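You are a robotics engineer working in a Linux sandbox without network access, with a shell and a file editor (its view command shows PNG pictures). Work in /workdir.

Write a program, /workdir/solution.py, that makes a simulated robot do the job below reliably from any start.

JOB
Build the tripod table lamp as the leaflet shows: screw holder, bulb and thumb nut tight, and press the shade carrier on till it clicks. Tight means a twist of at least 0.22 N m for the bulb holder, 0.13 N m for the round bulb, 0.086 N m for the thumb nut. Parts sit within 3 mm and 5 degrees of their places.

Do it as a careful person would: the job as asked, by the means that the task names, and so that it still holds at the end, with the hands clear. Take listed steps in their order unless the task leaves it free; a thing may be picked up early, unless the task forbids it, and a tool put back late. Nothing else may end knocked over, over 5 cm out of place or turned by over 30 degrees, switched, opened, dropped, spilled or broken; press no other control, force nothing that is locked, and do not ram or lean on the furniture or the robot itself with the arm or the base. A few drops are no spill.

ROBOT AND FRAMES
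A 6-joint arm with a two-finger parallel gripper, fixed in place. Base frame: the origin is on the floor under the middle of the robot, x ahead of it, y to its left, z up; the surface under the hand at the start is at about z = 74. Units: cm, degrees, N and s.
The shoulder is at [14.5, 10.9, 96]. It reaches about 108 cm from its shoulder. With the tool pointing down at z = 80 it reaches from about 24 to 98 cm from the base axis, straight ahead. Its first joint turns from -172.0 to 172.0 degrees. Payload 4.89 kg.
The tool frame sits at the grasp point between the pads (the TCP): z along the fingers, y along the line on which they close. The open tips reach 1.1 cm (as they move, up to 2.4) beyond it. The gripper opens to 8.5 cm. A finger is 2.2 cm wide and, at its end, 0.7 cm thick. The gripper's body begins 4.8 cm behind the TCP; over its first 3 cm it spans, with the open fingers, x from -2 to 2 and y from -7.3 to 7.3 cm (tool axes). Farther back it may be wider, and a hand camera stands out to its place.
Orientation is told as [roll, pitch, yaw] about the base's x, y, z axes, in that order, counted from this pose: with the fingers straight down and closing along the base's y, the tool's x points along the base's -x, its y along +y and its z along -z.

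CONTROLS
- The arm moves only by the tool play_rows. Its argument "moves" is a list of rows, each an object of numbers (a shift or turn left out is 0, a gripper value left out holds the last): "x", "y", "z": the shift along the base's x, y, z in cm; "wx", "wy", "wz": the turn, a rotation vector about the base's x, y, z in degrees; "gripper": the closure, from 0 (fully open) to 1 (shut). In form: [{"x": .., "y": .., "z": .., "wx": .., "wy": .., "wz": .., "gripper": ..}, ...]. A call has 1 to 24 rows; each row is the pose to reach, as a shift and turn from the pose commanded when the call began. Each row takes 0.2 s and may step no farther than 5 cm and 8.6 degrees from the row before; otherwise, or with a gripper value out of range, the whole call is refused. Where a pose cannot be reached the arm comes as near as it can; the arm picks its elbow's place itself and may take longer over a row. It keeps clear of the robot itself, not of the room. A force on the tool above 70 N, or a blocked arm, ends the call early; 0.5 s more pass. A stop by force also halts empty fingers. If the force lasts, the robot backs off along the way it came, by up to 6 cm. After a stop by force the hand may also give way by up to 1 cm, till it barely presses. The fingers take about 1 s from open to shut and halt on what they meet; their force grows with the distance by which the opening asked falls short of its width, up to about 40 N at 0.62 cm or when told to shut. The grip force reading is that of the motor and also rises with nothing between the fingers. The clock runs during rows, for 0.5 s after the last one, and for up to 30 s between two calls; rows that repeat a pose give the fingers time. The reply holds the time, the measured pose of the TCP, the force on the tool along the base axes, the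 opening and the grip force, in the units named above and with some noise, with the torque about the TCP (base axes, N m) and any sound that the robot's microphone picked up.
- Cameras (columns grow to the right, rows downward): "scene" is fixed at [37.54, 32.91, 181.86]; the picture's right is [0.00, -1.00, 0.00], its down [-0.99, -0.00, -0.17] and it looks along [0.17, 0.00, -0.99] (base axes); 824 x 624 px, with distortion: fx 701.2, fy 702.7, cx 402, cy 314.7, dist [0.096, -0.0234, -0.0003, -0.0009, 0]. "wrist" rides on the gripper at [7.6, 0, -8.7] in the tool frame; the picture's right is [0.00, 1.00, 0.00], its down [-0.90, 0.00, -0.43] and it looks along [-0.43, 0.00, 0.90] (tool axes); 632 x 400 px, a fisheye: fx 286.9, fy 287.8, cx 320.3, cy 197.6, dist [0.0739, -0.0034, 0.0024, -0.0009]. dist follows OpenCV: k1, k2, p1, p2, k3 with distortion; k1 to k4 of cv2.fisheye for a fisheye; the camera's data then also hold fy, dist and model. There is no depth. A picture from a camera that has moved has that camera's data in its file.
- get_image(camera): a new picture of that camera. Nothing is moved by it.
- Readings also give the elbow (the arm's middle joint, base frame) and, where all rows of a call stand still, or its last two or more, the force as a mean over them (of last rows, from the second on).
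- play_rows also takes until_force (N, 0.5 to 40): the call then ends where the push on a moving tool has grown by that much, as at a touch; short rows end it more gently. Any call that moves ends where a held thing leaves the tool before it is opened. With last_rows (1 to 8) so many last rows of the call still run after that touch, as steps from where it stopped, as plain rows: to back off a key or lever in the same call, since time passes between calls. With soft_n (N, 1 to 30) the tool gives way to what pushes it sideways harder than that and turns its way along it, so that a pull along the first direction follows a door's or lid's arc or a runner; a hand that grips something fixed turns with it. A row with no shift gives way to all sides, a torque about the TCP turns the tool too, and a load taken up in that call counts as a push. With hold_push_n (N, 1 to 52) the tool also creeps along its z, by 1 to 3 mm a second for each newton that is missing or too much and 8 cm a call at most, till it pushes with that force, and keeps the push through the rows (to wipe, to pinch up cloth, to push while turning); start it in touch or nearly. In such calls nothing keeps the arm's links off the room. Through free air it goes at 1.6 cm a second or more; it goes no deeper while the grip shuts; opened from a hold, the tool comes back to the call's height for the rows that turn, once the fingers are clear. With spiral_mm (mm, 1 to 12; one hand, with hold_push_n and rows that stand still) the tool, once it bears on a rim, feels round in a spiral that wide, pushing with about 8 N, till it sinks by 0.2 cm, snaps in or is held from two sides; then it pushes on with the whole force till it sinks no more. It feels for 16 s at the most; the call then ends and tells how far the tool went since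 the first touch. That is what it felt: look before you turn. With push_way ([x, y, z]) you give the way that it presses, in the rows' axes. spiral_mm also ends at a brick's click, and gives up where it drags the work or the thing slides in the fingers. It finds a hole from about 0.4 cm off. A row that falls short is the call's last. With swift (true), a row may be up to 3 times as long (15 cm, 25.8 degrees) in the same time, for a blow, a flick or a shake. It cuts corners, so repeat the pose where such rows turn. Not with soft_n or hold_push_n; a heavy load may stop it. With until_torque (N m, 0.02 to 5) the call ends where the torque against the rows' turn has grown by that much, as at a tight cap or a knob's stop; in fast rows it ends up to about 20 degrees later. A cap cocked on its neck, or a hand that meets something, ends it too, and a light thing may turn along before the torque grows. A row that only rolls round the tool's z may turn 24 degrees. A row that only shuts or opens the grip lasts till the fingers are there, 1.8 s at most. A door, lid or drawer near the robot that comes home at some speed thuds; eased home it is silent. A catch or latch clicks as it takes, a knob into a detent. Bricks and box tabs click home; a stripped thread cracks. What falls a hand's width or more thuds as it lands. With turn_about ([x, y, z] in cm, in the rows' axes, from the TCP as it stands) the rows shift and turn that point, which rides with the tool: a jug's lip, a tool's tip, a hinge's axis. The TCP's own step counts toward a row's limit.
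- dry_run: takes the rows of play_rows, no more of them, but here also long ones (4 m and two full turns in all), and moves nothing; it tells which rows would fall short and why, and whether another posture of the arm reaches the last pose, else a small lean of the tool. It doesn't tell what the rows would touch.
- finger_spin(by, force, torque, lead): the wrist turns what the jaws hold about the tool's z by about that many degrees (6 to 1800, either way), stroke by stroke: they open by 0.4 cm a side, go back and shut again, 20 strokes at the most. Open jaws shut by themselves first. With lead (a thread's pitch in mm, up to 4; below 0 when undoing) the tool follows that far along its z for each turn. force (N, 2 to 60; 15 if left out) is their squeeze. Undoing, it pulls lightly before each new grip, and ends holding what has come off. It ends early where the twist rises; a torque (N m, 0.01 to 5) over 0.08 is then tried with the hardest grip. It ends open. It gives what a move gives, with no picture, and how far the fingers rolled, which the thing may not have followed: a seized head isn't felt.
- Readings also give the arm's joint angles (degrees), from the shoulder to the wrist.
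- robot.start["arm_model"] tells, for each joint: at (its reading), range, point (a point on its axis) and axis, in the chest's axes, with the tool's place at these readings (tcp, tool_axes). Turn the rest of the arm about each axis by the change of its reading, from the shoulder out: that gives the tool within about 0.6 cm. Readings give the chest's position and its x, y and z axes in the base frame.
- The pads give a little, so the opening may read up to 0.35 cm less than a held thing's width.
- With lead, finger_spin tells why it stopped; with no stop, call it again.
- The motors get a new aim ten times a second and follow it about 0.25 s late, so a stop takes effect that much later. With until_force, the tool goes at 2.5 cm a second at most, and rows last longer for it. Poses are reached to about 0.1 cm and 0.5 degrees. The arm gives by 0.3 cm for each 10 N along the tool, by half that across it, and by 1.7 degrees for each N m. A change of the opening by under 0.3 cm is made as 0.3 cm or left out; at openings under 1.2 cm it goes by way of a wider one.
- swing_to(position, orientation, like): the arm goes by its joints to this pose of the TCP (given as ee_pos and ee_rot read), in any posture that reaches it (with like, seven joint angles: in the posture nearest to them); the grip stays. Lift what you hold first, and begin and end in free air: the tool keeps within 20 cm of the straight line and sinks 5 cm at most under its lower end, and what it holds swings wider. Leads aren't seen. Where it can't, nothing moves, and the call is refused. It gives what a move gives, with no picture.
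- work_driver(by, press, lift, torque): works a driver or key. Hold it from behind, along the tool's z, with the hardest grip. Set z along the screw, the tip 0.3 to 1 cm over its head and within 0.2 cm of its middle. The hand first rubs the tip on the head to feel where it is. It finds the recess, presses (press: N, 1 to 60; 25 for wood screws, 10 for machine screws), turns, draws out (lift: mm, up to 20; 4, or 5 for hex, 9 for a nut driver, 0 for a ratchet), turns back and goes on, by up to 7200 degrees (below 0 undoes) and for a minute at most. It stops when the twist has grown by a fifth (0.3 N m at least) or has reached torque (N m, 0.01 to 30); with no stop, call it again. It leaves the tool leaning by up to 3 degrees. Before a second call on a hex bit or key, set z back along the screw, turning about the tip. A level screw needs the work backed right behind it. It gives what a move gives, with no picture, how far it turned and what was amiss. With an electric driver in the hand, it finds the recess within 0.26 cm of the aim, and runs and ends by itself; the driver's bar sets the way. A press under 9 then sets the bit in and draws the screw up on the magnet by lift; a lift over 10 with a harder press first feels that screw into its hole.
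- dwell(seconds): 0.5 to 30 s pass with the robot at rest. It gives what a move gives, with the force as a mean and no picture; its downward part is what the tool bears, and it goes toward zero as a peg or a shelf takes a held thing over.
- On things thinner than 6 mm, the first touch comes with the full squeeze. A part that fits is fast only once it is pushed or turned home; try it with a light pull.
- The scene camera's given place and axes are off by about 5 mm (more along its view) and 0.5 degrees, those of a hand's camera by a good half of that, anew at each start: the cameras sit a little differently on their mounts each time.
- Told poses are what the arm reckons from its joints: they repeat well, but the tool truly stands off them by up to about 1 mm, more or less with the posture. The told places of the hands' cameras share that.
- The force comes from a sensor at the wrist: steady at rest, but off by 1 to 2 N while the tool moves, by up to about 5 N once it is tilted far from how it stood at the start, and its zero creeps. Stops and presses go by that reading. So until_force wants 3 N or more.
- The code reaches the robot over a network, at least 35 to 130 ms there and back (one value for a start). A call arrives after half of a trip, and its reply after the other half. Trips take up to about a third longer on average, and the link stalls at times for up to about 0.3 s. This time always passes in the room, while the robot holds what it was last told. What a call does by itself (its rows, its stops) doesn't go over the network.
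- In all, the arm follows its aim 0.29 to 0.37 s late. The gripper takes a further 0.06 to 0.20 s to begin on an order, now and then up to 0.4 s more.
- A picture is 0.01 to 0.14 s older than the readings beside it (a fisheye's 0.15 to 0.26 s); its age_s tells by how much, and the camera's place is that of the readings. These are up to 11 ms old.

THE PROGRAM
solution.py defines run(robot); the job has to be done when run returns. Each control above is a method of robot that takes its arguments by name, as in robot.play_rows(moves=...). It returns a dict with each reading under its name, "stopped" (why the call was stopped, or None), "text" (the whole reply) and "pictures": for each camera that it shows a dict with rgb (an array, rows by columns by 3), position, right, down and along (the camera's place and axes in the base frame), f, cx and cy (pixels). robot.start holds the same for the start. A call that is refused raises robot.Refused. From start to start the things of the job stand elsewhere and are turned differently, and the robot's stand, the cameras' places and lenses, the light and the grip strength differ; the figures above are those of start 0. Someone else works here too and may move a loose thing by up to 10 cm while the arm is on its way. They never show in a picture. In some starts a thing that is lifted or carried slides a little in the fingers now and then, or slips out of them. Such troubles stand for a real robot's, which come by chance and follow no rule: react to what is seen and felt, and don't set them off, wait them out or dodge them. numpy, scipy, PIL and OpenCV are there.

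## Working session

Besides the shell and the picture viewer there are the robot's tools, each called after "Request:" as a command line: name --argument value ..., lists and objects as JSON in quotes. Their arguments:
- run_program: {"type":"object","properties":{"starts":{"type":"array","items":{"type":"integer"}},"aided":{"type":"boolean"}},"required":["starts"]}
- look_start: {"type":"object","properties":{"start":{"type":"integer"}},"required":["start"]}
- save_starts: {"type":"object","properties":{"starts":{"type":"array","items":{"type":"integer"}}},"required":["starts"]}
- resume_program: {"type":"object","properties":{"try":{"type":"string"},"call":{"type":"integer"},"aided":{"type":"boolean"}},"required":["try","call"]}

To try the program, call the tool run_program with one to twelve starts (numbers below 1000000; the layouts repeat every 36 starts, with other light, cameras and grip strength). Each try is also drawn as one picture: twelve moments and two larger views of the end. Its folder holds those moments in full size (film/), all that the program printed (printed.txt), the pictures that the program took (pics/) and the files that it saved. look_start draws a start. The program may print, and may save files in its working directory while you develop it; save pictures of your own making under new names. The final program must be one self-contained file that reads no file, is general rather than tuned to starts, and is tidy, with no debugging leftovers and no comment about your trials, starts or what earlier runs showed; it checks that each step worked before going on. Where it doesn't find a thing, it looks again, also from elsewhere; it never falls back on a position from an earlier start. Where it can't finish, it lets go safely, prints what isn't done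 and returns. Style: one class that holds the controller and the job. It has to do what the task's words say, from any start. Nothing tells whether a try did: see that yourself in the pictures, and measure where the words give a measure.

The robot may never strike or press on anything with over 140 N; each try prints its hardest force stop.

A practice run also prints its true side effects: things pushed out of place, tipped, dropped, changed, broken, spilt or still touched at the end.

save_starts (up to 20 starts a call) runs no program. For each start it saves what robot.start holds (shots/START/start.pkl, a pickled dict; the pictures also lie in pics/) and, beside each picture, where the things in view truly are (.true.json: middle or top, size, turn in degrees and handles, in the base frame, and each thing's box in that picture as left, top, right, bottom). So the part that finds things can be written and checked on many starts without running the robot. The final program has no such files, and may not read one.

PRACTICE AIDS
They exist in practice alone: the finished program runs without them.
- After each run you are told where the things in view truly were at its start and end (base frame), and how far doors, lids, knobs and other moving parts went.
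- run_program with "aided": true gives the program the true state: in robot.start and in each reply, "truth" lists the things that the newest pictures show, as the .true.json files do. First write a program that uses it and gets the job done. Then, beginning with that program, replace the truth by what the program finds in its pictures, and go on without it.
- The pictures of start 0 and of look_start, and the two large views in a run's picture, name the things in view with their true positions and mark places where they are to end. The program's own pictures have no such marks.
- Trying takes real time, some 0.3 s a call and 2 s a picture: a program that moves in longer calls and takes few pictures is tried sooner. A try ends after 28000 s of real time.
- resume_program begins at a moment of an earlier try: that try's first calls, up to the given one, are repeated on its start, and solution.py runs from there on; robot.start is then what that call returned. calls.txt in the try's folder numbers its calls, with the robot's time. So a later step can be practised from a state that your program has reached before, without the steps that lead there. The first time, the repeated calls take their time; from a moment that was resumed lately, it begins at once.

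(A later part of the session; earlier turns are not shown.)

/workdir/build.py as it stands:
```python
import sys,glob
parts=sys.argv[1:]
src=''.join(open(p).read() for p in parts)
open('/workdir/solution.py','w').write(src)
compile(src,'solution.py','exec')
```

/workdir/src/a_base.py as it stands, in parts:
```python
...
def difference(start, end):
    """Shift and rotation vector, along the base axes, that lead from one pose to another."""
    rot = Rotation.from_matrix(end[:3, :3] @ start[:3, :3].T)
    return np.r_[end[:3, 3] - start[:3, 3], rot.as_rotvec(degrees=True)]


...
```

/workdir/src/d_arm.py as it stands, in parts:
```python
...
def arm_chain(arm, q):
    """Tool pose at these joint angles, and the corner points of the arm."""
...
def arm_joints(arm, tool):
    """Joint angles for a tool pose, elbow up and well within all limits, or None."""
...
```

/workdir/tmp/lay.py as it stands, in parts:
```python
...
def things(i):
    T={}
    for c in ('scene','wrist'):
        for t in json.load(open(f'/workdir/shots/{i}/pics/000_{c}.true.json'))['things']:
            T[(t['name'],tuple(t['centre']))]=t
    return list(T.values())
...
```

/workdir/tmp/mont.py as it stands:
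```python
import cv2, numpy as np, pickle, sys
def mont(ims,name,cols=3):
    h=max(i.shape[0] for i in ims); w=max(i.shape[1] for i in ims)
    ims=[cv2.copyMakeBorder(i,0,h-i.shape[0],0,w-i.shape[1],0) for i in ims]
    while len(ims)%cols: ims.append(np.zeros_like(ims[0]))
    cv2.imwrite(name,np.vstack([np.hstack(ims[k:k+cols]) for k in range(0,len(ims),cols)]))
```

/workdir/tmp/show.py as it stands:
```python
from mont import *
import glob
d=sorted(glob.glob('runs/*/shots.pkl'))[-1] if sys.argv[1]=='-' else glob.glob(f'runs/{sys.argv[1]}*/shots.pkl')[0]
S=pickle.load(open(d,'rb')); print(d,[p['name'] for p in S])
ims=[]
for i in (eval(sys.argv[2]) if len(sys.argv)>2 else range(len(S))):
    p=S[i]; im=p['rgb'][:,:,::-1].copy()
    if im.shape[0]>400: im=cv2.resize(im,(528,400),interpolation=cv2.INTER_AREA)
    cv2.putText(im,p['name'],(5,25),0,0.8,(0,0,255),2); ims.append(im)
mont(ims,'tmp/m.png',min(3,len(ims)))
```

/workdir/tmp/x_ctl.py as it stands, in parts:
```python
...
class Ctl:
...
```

```bash
cd /workdir && python3 - <<'EOF'
import sys; sys.path.insert(0,'tmp')
from vis0 import *
import glob
exec(open('src/d_arm.py').read())
arm=pickle.load(open('tmp/arm.pkl','rb'))
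for d in sorted(glob.glob('runs/02[34]*/shots.pkl')):
    S=pickle.load(open(d,'rb')); print(d)
    for s in S[:3]:
        q=arm_joints(arm,s['tool']); print('   ',s['name'],s['tool'][:3,3].round(1),q.round(0), arm_chain(arm,q)[1][0].round(1))
EOF
cat > tmp/x1.py <<'EOF'
def run(robot):
    c=Ctl(robot)
    for q1 in range(-60,111,15):
        out=[]
        for q2 in (0,-8,-12,-16,-20,-25,-30,-40):
            T=arm_chain(c.arm,np.array([q1,q2,105-q2*.5,105+q2*.5,90,0.]))[0]
            T0=arm_chain(c.arm,np.array([q1,10,100,110,90,0.]))[0]
            qs=np.linspace(c.q,[q1,10,100,110,90,0.],6)[1:]
            rows=[dict(zip(('x','y','z','wx','wy','wz'),map(float,difference(c.tool,p)))) for p in [arm_chain(c.arm,a)[0] for a in qs]+[T]]
            try: t=robot.dry_run(moves=rows)['text']
            except robot.Refused as e: t='REF'+str(e)
            out.append('B' if 'body' in t else '?' if 'short' in t and 'row' in t else '.')
            if q1==60 and q2 in(0,-30): print(t)
        print(q1,''.join(out))
EOF
python3 build.py src/a_base.py src/d_arm.py tmp/x_ctl.py tmp/x1.py
```

```text
runs/023_start0/shots.pkl
    a0 [ 48.  -0. 115.] [-25. -27. 118. 114.  80. -23.] [-11.7   8.2 133.7]
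    a38 [ 39.1  25.8 115. ] [ 13. -28. 119. 114.  79. -23.] [-13.2  -4.4 133.6]
    a76 [ 29.4  34.9 115. ] [ 31. -27. 118. 114.  80. -23.] [-10.8 -10.2 133.7]
runs/023_start12/shots.pkl
    a76 [ 13.4  41.4 114.9] [ 60. -16. 104.  93.  88.  45.] [  0.2 -10.1 136.9]
    a38 [ 13.4  41.4 114.9] [ 60. -16. 104.  93.  88.  45.] [  0.2 -10.1 136.9]
    a0 [ 13.5  41.4 114.9] [ 60. -16. 104.  93.  88.  45.] [  0.2 -10.  136.9]
runs/023_start4/shots.pkl
    a76 [ 27.   36.5 114.8] [ 39. -19. 108.  99.  86.   6.] [ -5.   -8.8 136.1]
    a38 [ 39.1  25.9 115. ] [ 13. -27. 118. 114.  79. -23.] [-13.1  -4.4 133.7]
    a0 [ 48.   0. 115.] [-25. -27. 118. 114.  80. -23.] [-11.7   8.2 133.7]
runs/024_start10/shots.pkl
    a70 [  6.8  39.4 114.2] [ 69. -16. 104.  88.  90.  68.] [  1.7 -11.2 136.8]
    a35 [  6.8  39.4 114.2] [ 69. -16. 104.  88.  90.  68.] [  1.7 -11.2 136.8]
    a0 [  6.8  39.4 114.2] [ 69. -16. 104.  88.  90.  68.] [  1.7 -11.2 136.8]
runs/024_start15/shots.pkl
    a0 [ 44.  -0. 115.] [-26. -29. 116. 102.  83. -25.] [-12.7   9.  133.1]
    a35 [ 37.1  21.8 115. ] [  9. -30. 116. 102.  83. -25.] [-14.8  -3.4 132.9]
    a70 [ 27.2  31.6 115. ] [ 30. -29. 116. 102.  83. -25.] [-12.  -10.5 133. ]
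runs/024_start22/shots.pkl
    a70 [ 23.7  34.1 114.6] [ 42. -18. 104.  86.  90.  42.] [ -3.7  -8.8 136.4]
    a35 [ 23.8  34.1 114.6] [ 42. -18. 105.  87.  90.  42.] [ -3.7  -8.8 136.4]
    a0 [ 44.   -0.  115.1] [-26. -29. 116. 101.  82. -25.] [-12.8   9.2 133. ]
runs/024_start24/shots.pkl
    a70 [ 27.4  31.4 114.9] [ 33. -24. 110.  94.  86.  -3.] [ -8.6  -9.3 134.8]
    a35 [ 37.1  21.8 115. ] [  9. -29. 116. 102.  83. -25.] [-14.6  -3.3 133. ]
    a0 [4.40e+01 1.00e-01 1.15e+02] [-25. -29. 116. 102.  83. -25.] [-12.8   9.  133. ]
runs/024_start25/shots.pkl
    a70 [ -3.5  41.9 110.2] [ 85. -11. 106.  95.  90.  84.] [  5.2  -8.2 137.7]
    a35 [  9.4  41.5 111.6] [ 65. -16. 109.  97.  88.  56.] [  1.1 -10.7 136.8]
    a0 [  9.4  41.5 111.6] [ 65. -16. 109.  97.  88.  56.] [  1.1 -10.7 136.8]
runs/024_start28/shots.pkl
    a70 [  9.9  39.7 114.3] [ 65. -16. 103.  88.  90.  64.] [  1.1 -10.5 136.9]
    a35 [  9.9  39.7 114.3] [ 65. -16. 103.  88.  90.  64.] [  1.1 -10.5 136.9]
    a0 [  9.9  39.7 114.3] [ 65. -16. 103.  88.  90.  64.] [  1.1 -10.5 136.9]
runs/024_start34/shots.pkl
    a0 [ 44.   -0.  114.9] [-26. -29. 116. 102.  83. -24.] [-12.8   9.  133. ]
    a35 [ 37.1  21.8 115. ] [  9. -30. 116. 102.  82. -25.] [-14.7  -3.3 133. ]
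    a70 [ 27.1  31.5 115. ] [ 30. -30. 116. 102.  83. -25.] [-12.1 -10.6 133. ]
```

Request:
run_program --starts '[10,0]'

```text
start 10: the program ran to its end; ended at 9 s after 96 calls; force stops 0; side effects: none; picture: runs/026_start10/film.png
truly, at the start (base frame, cm): lamp foot middle [17.7, 70.2, 82.1], turned -156.0 degrees; lamp leg middle [53.6, 62.8, 74.7], turned -11.0 degrees; lamp leg middle [56.0, 49.9, 74.7], turned -50.0 degrees; lamp leg middle [67.1, 48.1, 74.7], turned -44.0 degrees; lamp hub middle [45.1, 51.6, 75.0], turned -43.0 degrees; drum shade middle [28.9, 91.7, 79.3], turned 39.0 degrees; bulb holder middle [29.3, 60.2, 75.8], turned 146.0 degrees; round bulb middle [43.6, 34.6, 75.5], turned -154.0 degrees; shade carrier middle [38.3, 39.6, 75.8], turned -27.0 degrees; thumb nut middle [35.8, 79.2, 75.2], turned -76.0 degrees
truly, at the end (base frame, cm): lamp foot middle [17.7, 70.2, 82.1], turned -156.0 degrees; lamp leg middle [53.6, 62.8, 74.7], turned -11.0 degrees; lamp leg middle [56.0, 49.9, 74.7], turned -50.0 degrees; lamp leg middle [67.1, 48.1, 74.7], turned -44.0 degrees; lamp hub middle [45.1, 51.6, 75.0], turned -43.0 degrees; drum shade middle [28.9, 91.7, 79.3], turned 39.0 degrees; bulb holder middle [29.3, 60.2, 75.8], turned 146.0 degrees; round bulb middle [43.6, 34.6, 75.5], turned -154.0 degrees; shade carrier middle [38.3, 39.6, 75.8], turned -27.0 degrees; thumb nut middle [35.8, 79.2, 75.2], turned -76.0 degrees
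-60 ........
-45 ........
-30 ........
-15 ........
0 ........
15 ........
30 .......B
45 ....BBBB
every row is in reach
would fall short: row 6 (row 6: the arm would meet the robot's body; short by 9.5 cm and 0.0 degrees; no clear posture reaches the last pose from here; it does with the tool turned by [13.0, -7.0, 0.0] degrees about the base axes)
60 ....BBBB
75 ...BBBBB
90 ..BBBBBB
105 .BBBBBBB

start 0: the program ran to its end; ended at 8 s after 96 calls; force stops 0; side effects: none; picture: runs/026_start0/film.png
truly, at the start (base frame, cm): lamp foot middle [66.3, 32.4, 82.1], turned -66.0 degrees; lamp leg middle [68.3, 17.3, 74.7], turned -88.0 degrees; lamp leg middle [66.9, 6.8, 74.7], turned -90.0 degrees; lamp leg middle [69.1, -4.3, 74.7], turned -98.0 degrees; lamp hub middle [48.6, 31.4, 75.0], turned -42.0 degrees; drum shade middle [77.4, 56.0, 79.3], turned 176.0 degrees; bulb holder middle [41.1, 11.6, 75.8], turned 0.0 degrees; round bulb middle [50.6, 6.4, 75.5], turned 42.0 degrees; shade carrier middle [49.5, 47.7, 75.8], turned 8.0 degrees; thumb nut middle [61.6, 61.4, 75.2], turned 57.0 degrees; block letter middle [53.0, -12.5, 77.4], turned -90.0 degrees; block letter middle [53.0, -20.5, 77.4], turned -90.0 degrees; bulb stand middle [56.0, -4.5, 75.0], turned -90.0 degrees; block letter middle [62.0, -12.5, 77.4], turned -90.0 degrees; block letter middle [53.0, -28.5, 77.4], turned -90.0 degrees; block letter middle [62.0, -20.5, 77.4], turned -90.0 degrees
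truly, at the end (base frame, cm): lamp foot middle [66.3, 32.4, 82.1], turned -66.0 degrees; lamp leg middle [68.3, 17.3, 74.7], turned -88.0 degrees; lamp leg middle [66.9, 6.8, 74.7], turned -90.0 degrees; lamp leg middle [69.1, -4.3, 74.7], turned -98.0 degrees; lamp hub middle [48.6, 31.4, 75.0], turned -42.0 degrees; drum shade middle [77.4, 56.0, 79.3], turned 176.0 degrees; bulb holder middle [41.1, 11.6, 75.8], turned 0.0 degrees; round bulb middle [50.6, 6.4, 75.5], turned 42.0 degrees; shade carrier middle [49.5, 47.7, 75.8], turned 8.0 degrees; thumb nut middle [61.6, 61.4, 75.2], turned 57.0 degrees; block letter middle [53.0, -12.5, 77.4], turned -90.0 degrees; block letter middle [53.0, -20.5, 77.4], turned -90.0 degrees; bulb stand middle [56.0, -4.5, 75.0], turned -90.0 degrees; block letter middle [62.0, -12.5, 77.4], turned -90.0 degrees; block letter middle [53.0, -28.5, 77.4], turned -90.0 degrees; block letter middle [62.0, -20.5, 77.4], turned -90.0 degrees
-60 ........
-45 ........
-30 ........
-15 ........
0 ........
15 ........
30 .......B
45 ....BBBB
every row is in reach
would fall short: row 6 (row 6: the arm would meet the robot's body; short by 9.6 cm and 0.0 degrees; no clear posture reaches the last pose from here; it does with the tool turned by [13.0, -8.0, 0.0] degrees about the base axes)
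60 ....BBBB
75 ...BBBBB
90 ..BBBBBB
105 .BBBBBBB
```

```bash
cd /workdir
python3 tmp/show.py 024_start34 "range(11)" 2>&1 || python3 tmp/show.py 024_start34
python3 - <<'EOF'
import sys; sys.path.insert(0,'/workdir/tmp')
from lay import *
for i in range(36):
    T=things(i); s=[t for t in T if t['name']=='bulb stand']; b=[t for t in T if t['name']=='round bulb']; f=[t for t in T if t['name']=='lamp foot']
    print(i,[(t['centre'][:2],round(np.hypot(t['centre'][0]-6,t['centre'][1]))) for t in s+b+f])
EOF
```

```text
runs/024_start34/shots.pkl ['a0', 'a35', 'a70', 'b', 'b', 'b', 'f0', 'f85', 'f-85', 'f150', 'f0']
0 [([56.0, -4.5], 50), ([50.6, 6.4], 45), ([66.3, 32.4], 68)]
1 [([24.6, 37.0], 41), ([40.2, 73.2], 81)]
2 [([46.9, 1.9], 41), ([61.4, 37.3], 67)]
3 [([60.5, 40.0], 68), ([32.4, 44.6], 52), ([40.9, 62.3], 71)]
4 [([52.9, -6.8], 47), ([69.7, 18.1], 66)]
5 [([48.3, 40.0], 58), ([40.8, 64.5], 73)]
6 [([46.3, 40.0], 57), ([27.5, 77.0], 80), ([8.7, 59.2], 59)]
7 [([46.4, 20.0], 45), ([71.6, 39.1], 76)]
8 [([49.9, 36.4], 57), ([24.0, 37.8], 42), ([35.0, 68.0], 74)]
9 [([56.9, 43.5], 67), ([34.3, 39.2], 48), ([37.0, 72.8], 79)]
10 [([43.6, 34.6], 51), ([17.7, 70.2], 71)]
11 [([73.7, 48.0], 83), ([42.0, 75.7], 84)]
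12 [([84.6, 52.4], 94), ([47.9, 68.3], 80)]
13 [([30.0, 37.1], 44), ([18.5, 58.7], 60)]
14 [([34.8, 39.5], 49), ([36.3, 73.7], 80)]
15 [([56.0, -4.5], 50), ([43.4, -5.6], 38), ([48.3, 20.9], 47)]
16 [([35.6, 52.6], 60), ([24.1, 73.8], 76)]
17 [([32.0, 36.9], 45), ([28.0, 70.9], 74)]
18 [([64.7, 44.3], 74), ([33.8, 69.2], 75)]
19 [([56.0, -14.5], 52), ([38.9, -11.0], 35), ([67.8, 14.9], 64)]
20 [([44.2, 47.6], 61), ([35.6, 60.1], 67)]
21 [([56.0, -14.5], 52), ([48.5, 14.8], 45), ([65.3, 22.0], 63)]
22 [([49.9, 50.6], 67), ([35.3, 56.6], 64), ([26.3, 70.5], 73)]
23 [([64.0, 36.4], 68), ([83.2, 54.2], 94), ([46.5, 68.4], 79)]
24 [([64.0, 43.5], 72), ([85.6, 65.6], 103), ([49.1, 76.5], 88)]
25 [([38.0, 55.1], 64), ([16.8, 63.4], 64)]
26 [([55.1, -0.2], 49), ([62.0, 23.5], 61)]
27 [([49.9, 43.5], 62), ([27.7, 48.5], 53), ([29.1, 72.1], 76)]
28 [([28.9, 45.8], 51), ([37.8, 56.9], 65)]
29 [([46.3, 40.0], 57), ([37.5, 31.4], 44), ([30.5, 69.2], 73)]
30 [([56.9, 43.5], 67), ([61.1, 47.6], 73), ([40.0, 51.5], 62)]
31 [([28.3, 48.6], 53), ([34.4, 65.7], 72)]
32 [([56.0, -4.5], 50), ([40.2, 13.0], 37), ([67.0, 32.6], 69)]
33 [([53.4, 47.0], 67), ([47.2, 60.4], 73), ([32.1, 78.1], 82)]
34 [([45.0, 33.9], 52), ([45.0, 33.9], 52), ([31.4, 67.8], 72)]
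35 [([60.5, 32.9], 64), ([56.3, 21.7], 55), ([35.1, 57.1], 64)]
```

View /workdir/tmp/m.png

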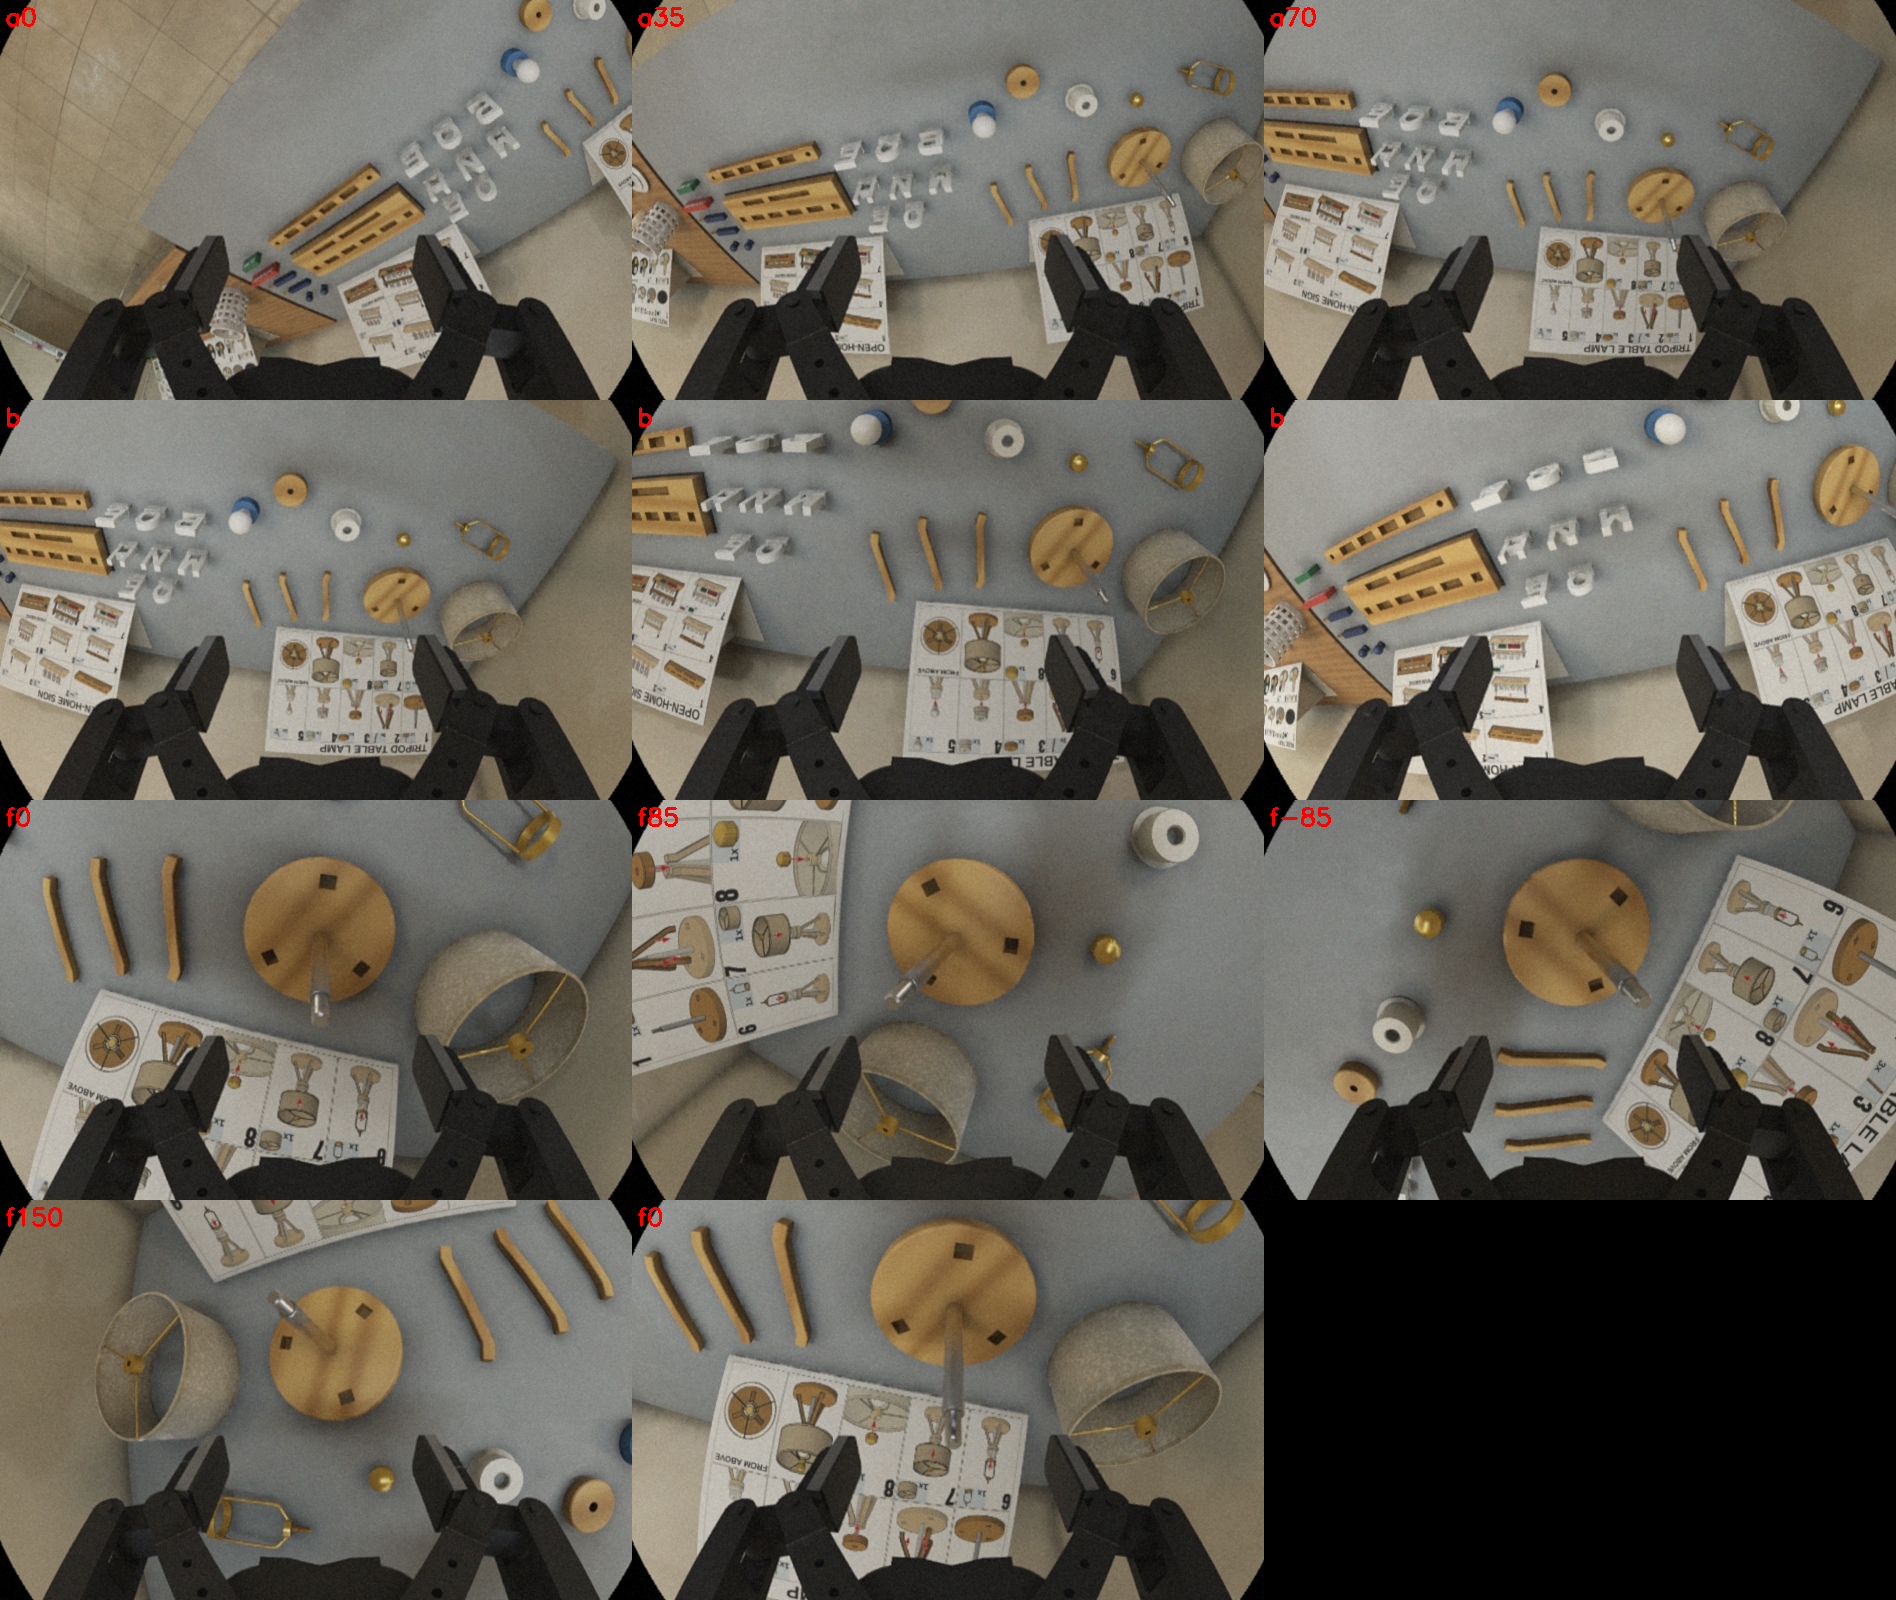

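```bash
cd /workdir && grep -n "def leg" -A6 tmp/cal1.py; cat tmp/cal3.py | head -30; python3 -c "
import pickle
p=pickle.load(open('tmp/p1.pkl','rb')); print({k:round(float(v),3) for k,v in p.items()})
S=pickle.load(open('runs/024_start28/shots.pkl','rb')); print(S[3].keys()); print([t for t in S[3]['truth'] if 'carr' in t['name']]); print(S[3]['tool'],S[3]['position'])
"
```

```text
7:def leg(p,s=1):
8-    h,o,w=p['lh'],p['lo'],p['lw']
9-    return [('prism',[(o-w,-h),(o+w,-h),(o+w,-p['k1']),(-o+w,p['k2']),(-o+w,h),(-o-w,h),(-o-w,p['k3']),(o-w,-p['k4'])],p['lt'])]
10:def legpose(p,n): return frame(turn(Z,p[n+'a'])@turn(X,-90),[p[n+'x'],p[n+'y'],p['tz']+.75])
11-def scene(p):
12-    h,r=p['fh'],p['fr']; at=lambda a,b:frame(pos=[p[a],p[b],p['tz']])
13-    foot=[('lathe',[(r,0.1),(r,h-.1)],[(r,0.1),(r-.03,h-.08)]),('lathe',[(p['rr'],h+3),(p['rr'],p['rh'])],[]),('lathe',[(p['tr'],p['rh']),(p['tr'],p['th'])],[(p['tr']-.1,p['th'])])]
14-    sock=[('loop',[turn(Z,a)@np.array([p['sr']+i*p['sw'],j*p['sv'],h]) for i,j in((1,1),(-1,1),(-1,-1),(1,-1))]) for a in(0,120,240)]
15-    fp=frame(turn(Z,p['fa']),[p['fx'],p['fy'],p['tz']])
16-    ring=lambda r,h,i,e:[('lathe',[(r,e),(r,h-e)],[(r-e/3,e/2),(r-e/3,h-e/2),(i,h)])]
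from vis0 import *
import cal1
V=cal1.V; p=pickle.load(open('tmp/p1.pkl','rb'))
for s in pickle.load(open('runs/018_start0/shots.pkl','rb')): s['name']='b'+s['name']; V[s['name']]=make_view(s)
print({k:round(v,2) for k,v in p.items()})
q={k:v for k,v in p.items() if k in ['c%d'%i for i in range(6)]}
q.update(sx=77.4,sy=56.,sa=28.,R=8.82,H=10.1,Ri=8.6,br=1.16,b0=9.2,b1=10.6,hr=.31,wz=9.4,wo=9.6,ww=.13,nx=61.6,ny=61.4,nr=1.32,nh=1.6,n2=1.1,nt=2.4,n3=.6,z2=2.,z3=2.3)
def scene(p):
    sh=[('lathe',[(p['R'],0.3),(p['R'],p['H'])],[(p['R'],p['H'])],p['R']-.2)]
    boss=[('lathe',[(p['br'],p['b0']),(p['br'],p['b1'])],[(p['br'],p['b0']),(p['br'],p['b1']),(p['hr'],p['b1'])])]
    boss+=[('wire',turn(Z,a)@[1.5,0,p['wz']],turn(Z,a)@[8,0,p['wo']],p['ww']) for a in (0,120,240)]
    sp=frame(turn(Z,p['sa']),[p['sx'],p['sy'],74])
    nut=[('lathe',[(p['nr'],0),(p['nr'],p['nh']),(p['n2'],p['z2']),(p['n3'],p['z3']),(0,p['nt'])],[(p['nr'],0)])]
    N=['shade']+['bshade%d'%i for i in range(4)]
    return [(sh,sp,N,[1,.5]),(boss,sp,N,[.4,1]),(nut,frame(pos=[p['nx'],p['ny'],74]),['nut','nut2','bnut0','bnut1','bnut2'],[.2,1])]
best=[]
for a in (20,28,36,44):
    q['sa']=a; r=dict(q); bundle(r,'sx sy sa wz wo nx ny'.split(),scene,V,[10,8,8,6,6,5,5,4])
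q=r
obs=bundle(q,'sx sy sa wz wo nx ny R H br b0 b1 hr ww nr n2 n3 nt'.split(),scene,V,[5,4,4,3,3,3,2,2,2])
overlay(obs,'tmp/m.png')
{'c0': -0.274, 'c1': 0.164, 'c2': -0.784, 'c3': 0.061, 'c4': 0.259, 'c5': 0.061, 'fx': 66.255, 'fy': 32.472, 'fa': 23.298, 'fh': 2.281, 'fr': 7.486, 'sr': 5.791, 'sw': 1.573, 'sv': 1.969, 'hx': 48.612, 'hy': 31.498, 'hr': 2.866, 'hh': 2.0, 'hi': 0.506, 'sx': 56.002, 'sy': -4.369, 'str': 2.403, 'sth': 1.938, 'sti': 0.796, 'tz': 74.0, 'l1x': 68.305, 'l1y': 17.459, 'l1a': -88.251, 'l2x': 59.206, 'l2y': 1.404, 'l2a': -89.792, 'l3x': 69.059, 'l3y': -4.169, 'l3a': -97.639, 'lh': 6.594, 'lo': 1.982, 'lw': 0.659, 'lt': 0.603, 'k1': 4.843, 'k2': 4.92, 'k3': 4.909, 'k4': 4.903, 'df': 0.0, 'dk': 0.0, 'dcx': 0.0, 'dcy': 0.0, 'rr': 0.678, 'rh': 14.203, 'tr': 0.488, 'th': 16.168, 'ox': 41.037, 'oy': 11.651, 'ofr': 2.796, 'ofh': 0.381, 'obr': 2.223, 'oh': 3.514, 'oi': 0.739, 'nx': 61.498, 'ny': 61.539, 'nr': 1.318, 'nh': 1.758, 'nr2': 0.661, 'nh2': 2.261, 'dx': 77.34, 'dy': 56.058, 'dr': 8.785, 'dh': 10.116, 'br': 1.158, 'bh': 10.597, 'bi': 0.313, 'di': 8.5}
dict_keys(['position', 'right', 'down', 'along', 'f', 'cx', 'cy', 'fy', 'dist', 'model', 'age_s', 'rgb', 'name', 'tool', 'gap', 'truth'])
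[{'name': 'shade carrier', 'centre': [26.0, 62.5, 76.7], 'size': [5.6, 5.5, 12.0], 'yaw': 61.0, 'tilt': 90, 'foot_top_z': [73.9, 79.5]}]
[[-3.56903351e-01 -9.30785335e-01  7.91116783e-02  2.69600000e+01]
 [-9.10710012e-01  3.65550273e-01  1.92302552e-01  5.29500000e+01]
 [-2.07911691e-01 -3.41437231e-03 -9.78141642e-01  1.09940000e+02]
 [ 0.00000000e+00  0.00000000e+00  0.00000000e+00  1.00000000e+00]] [ 23.64  44.42 116.79]
```

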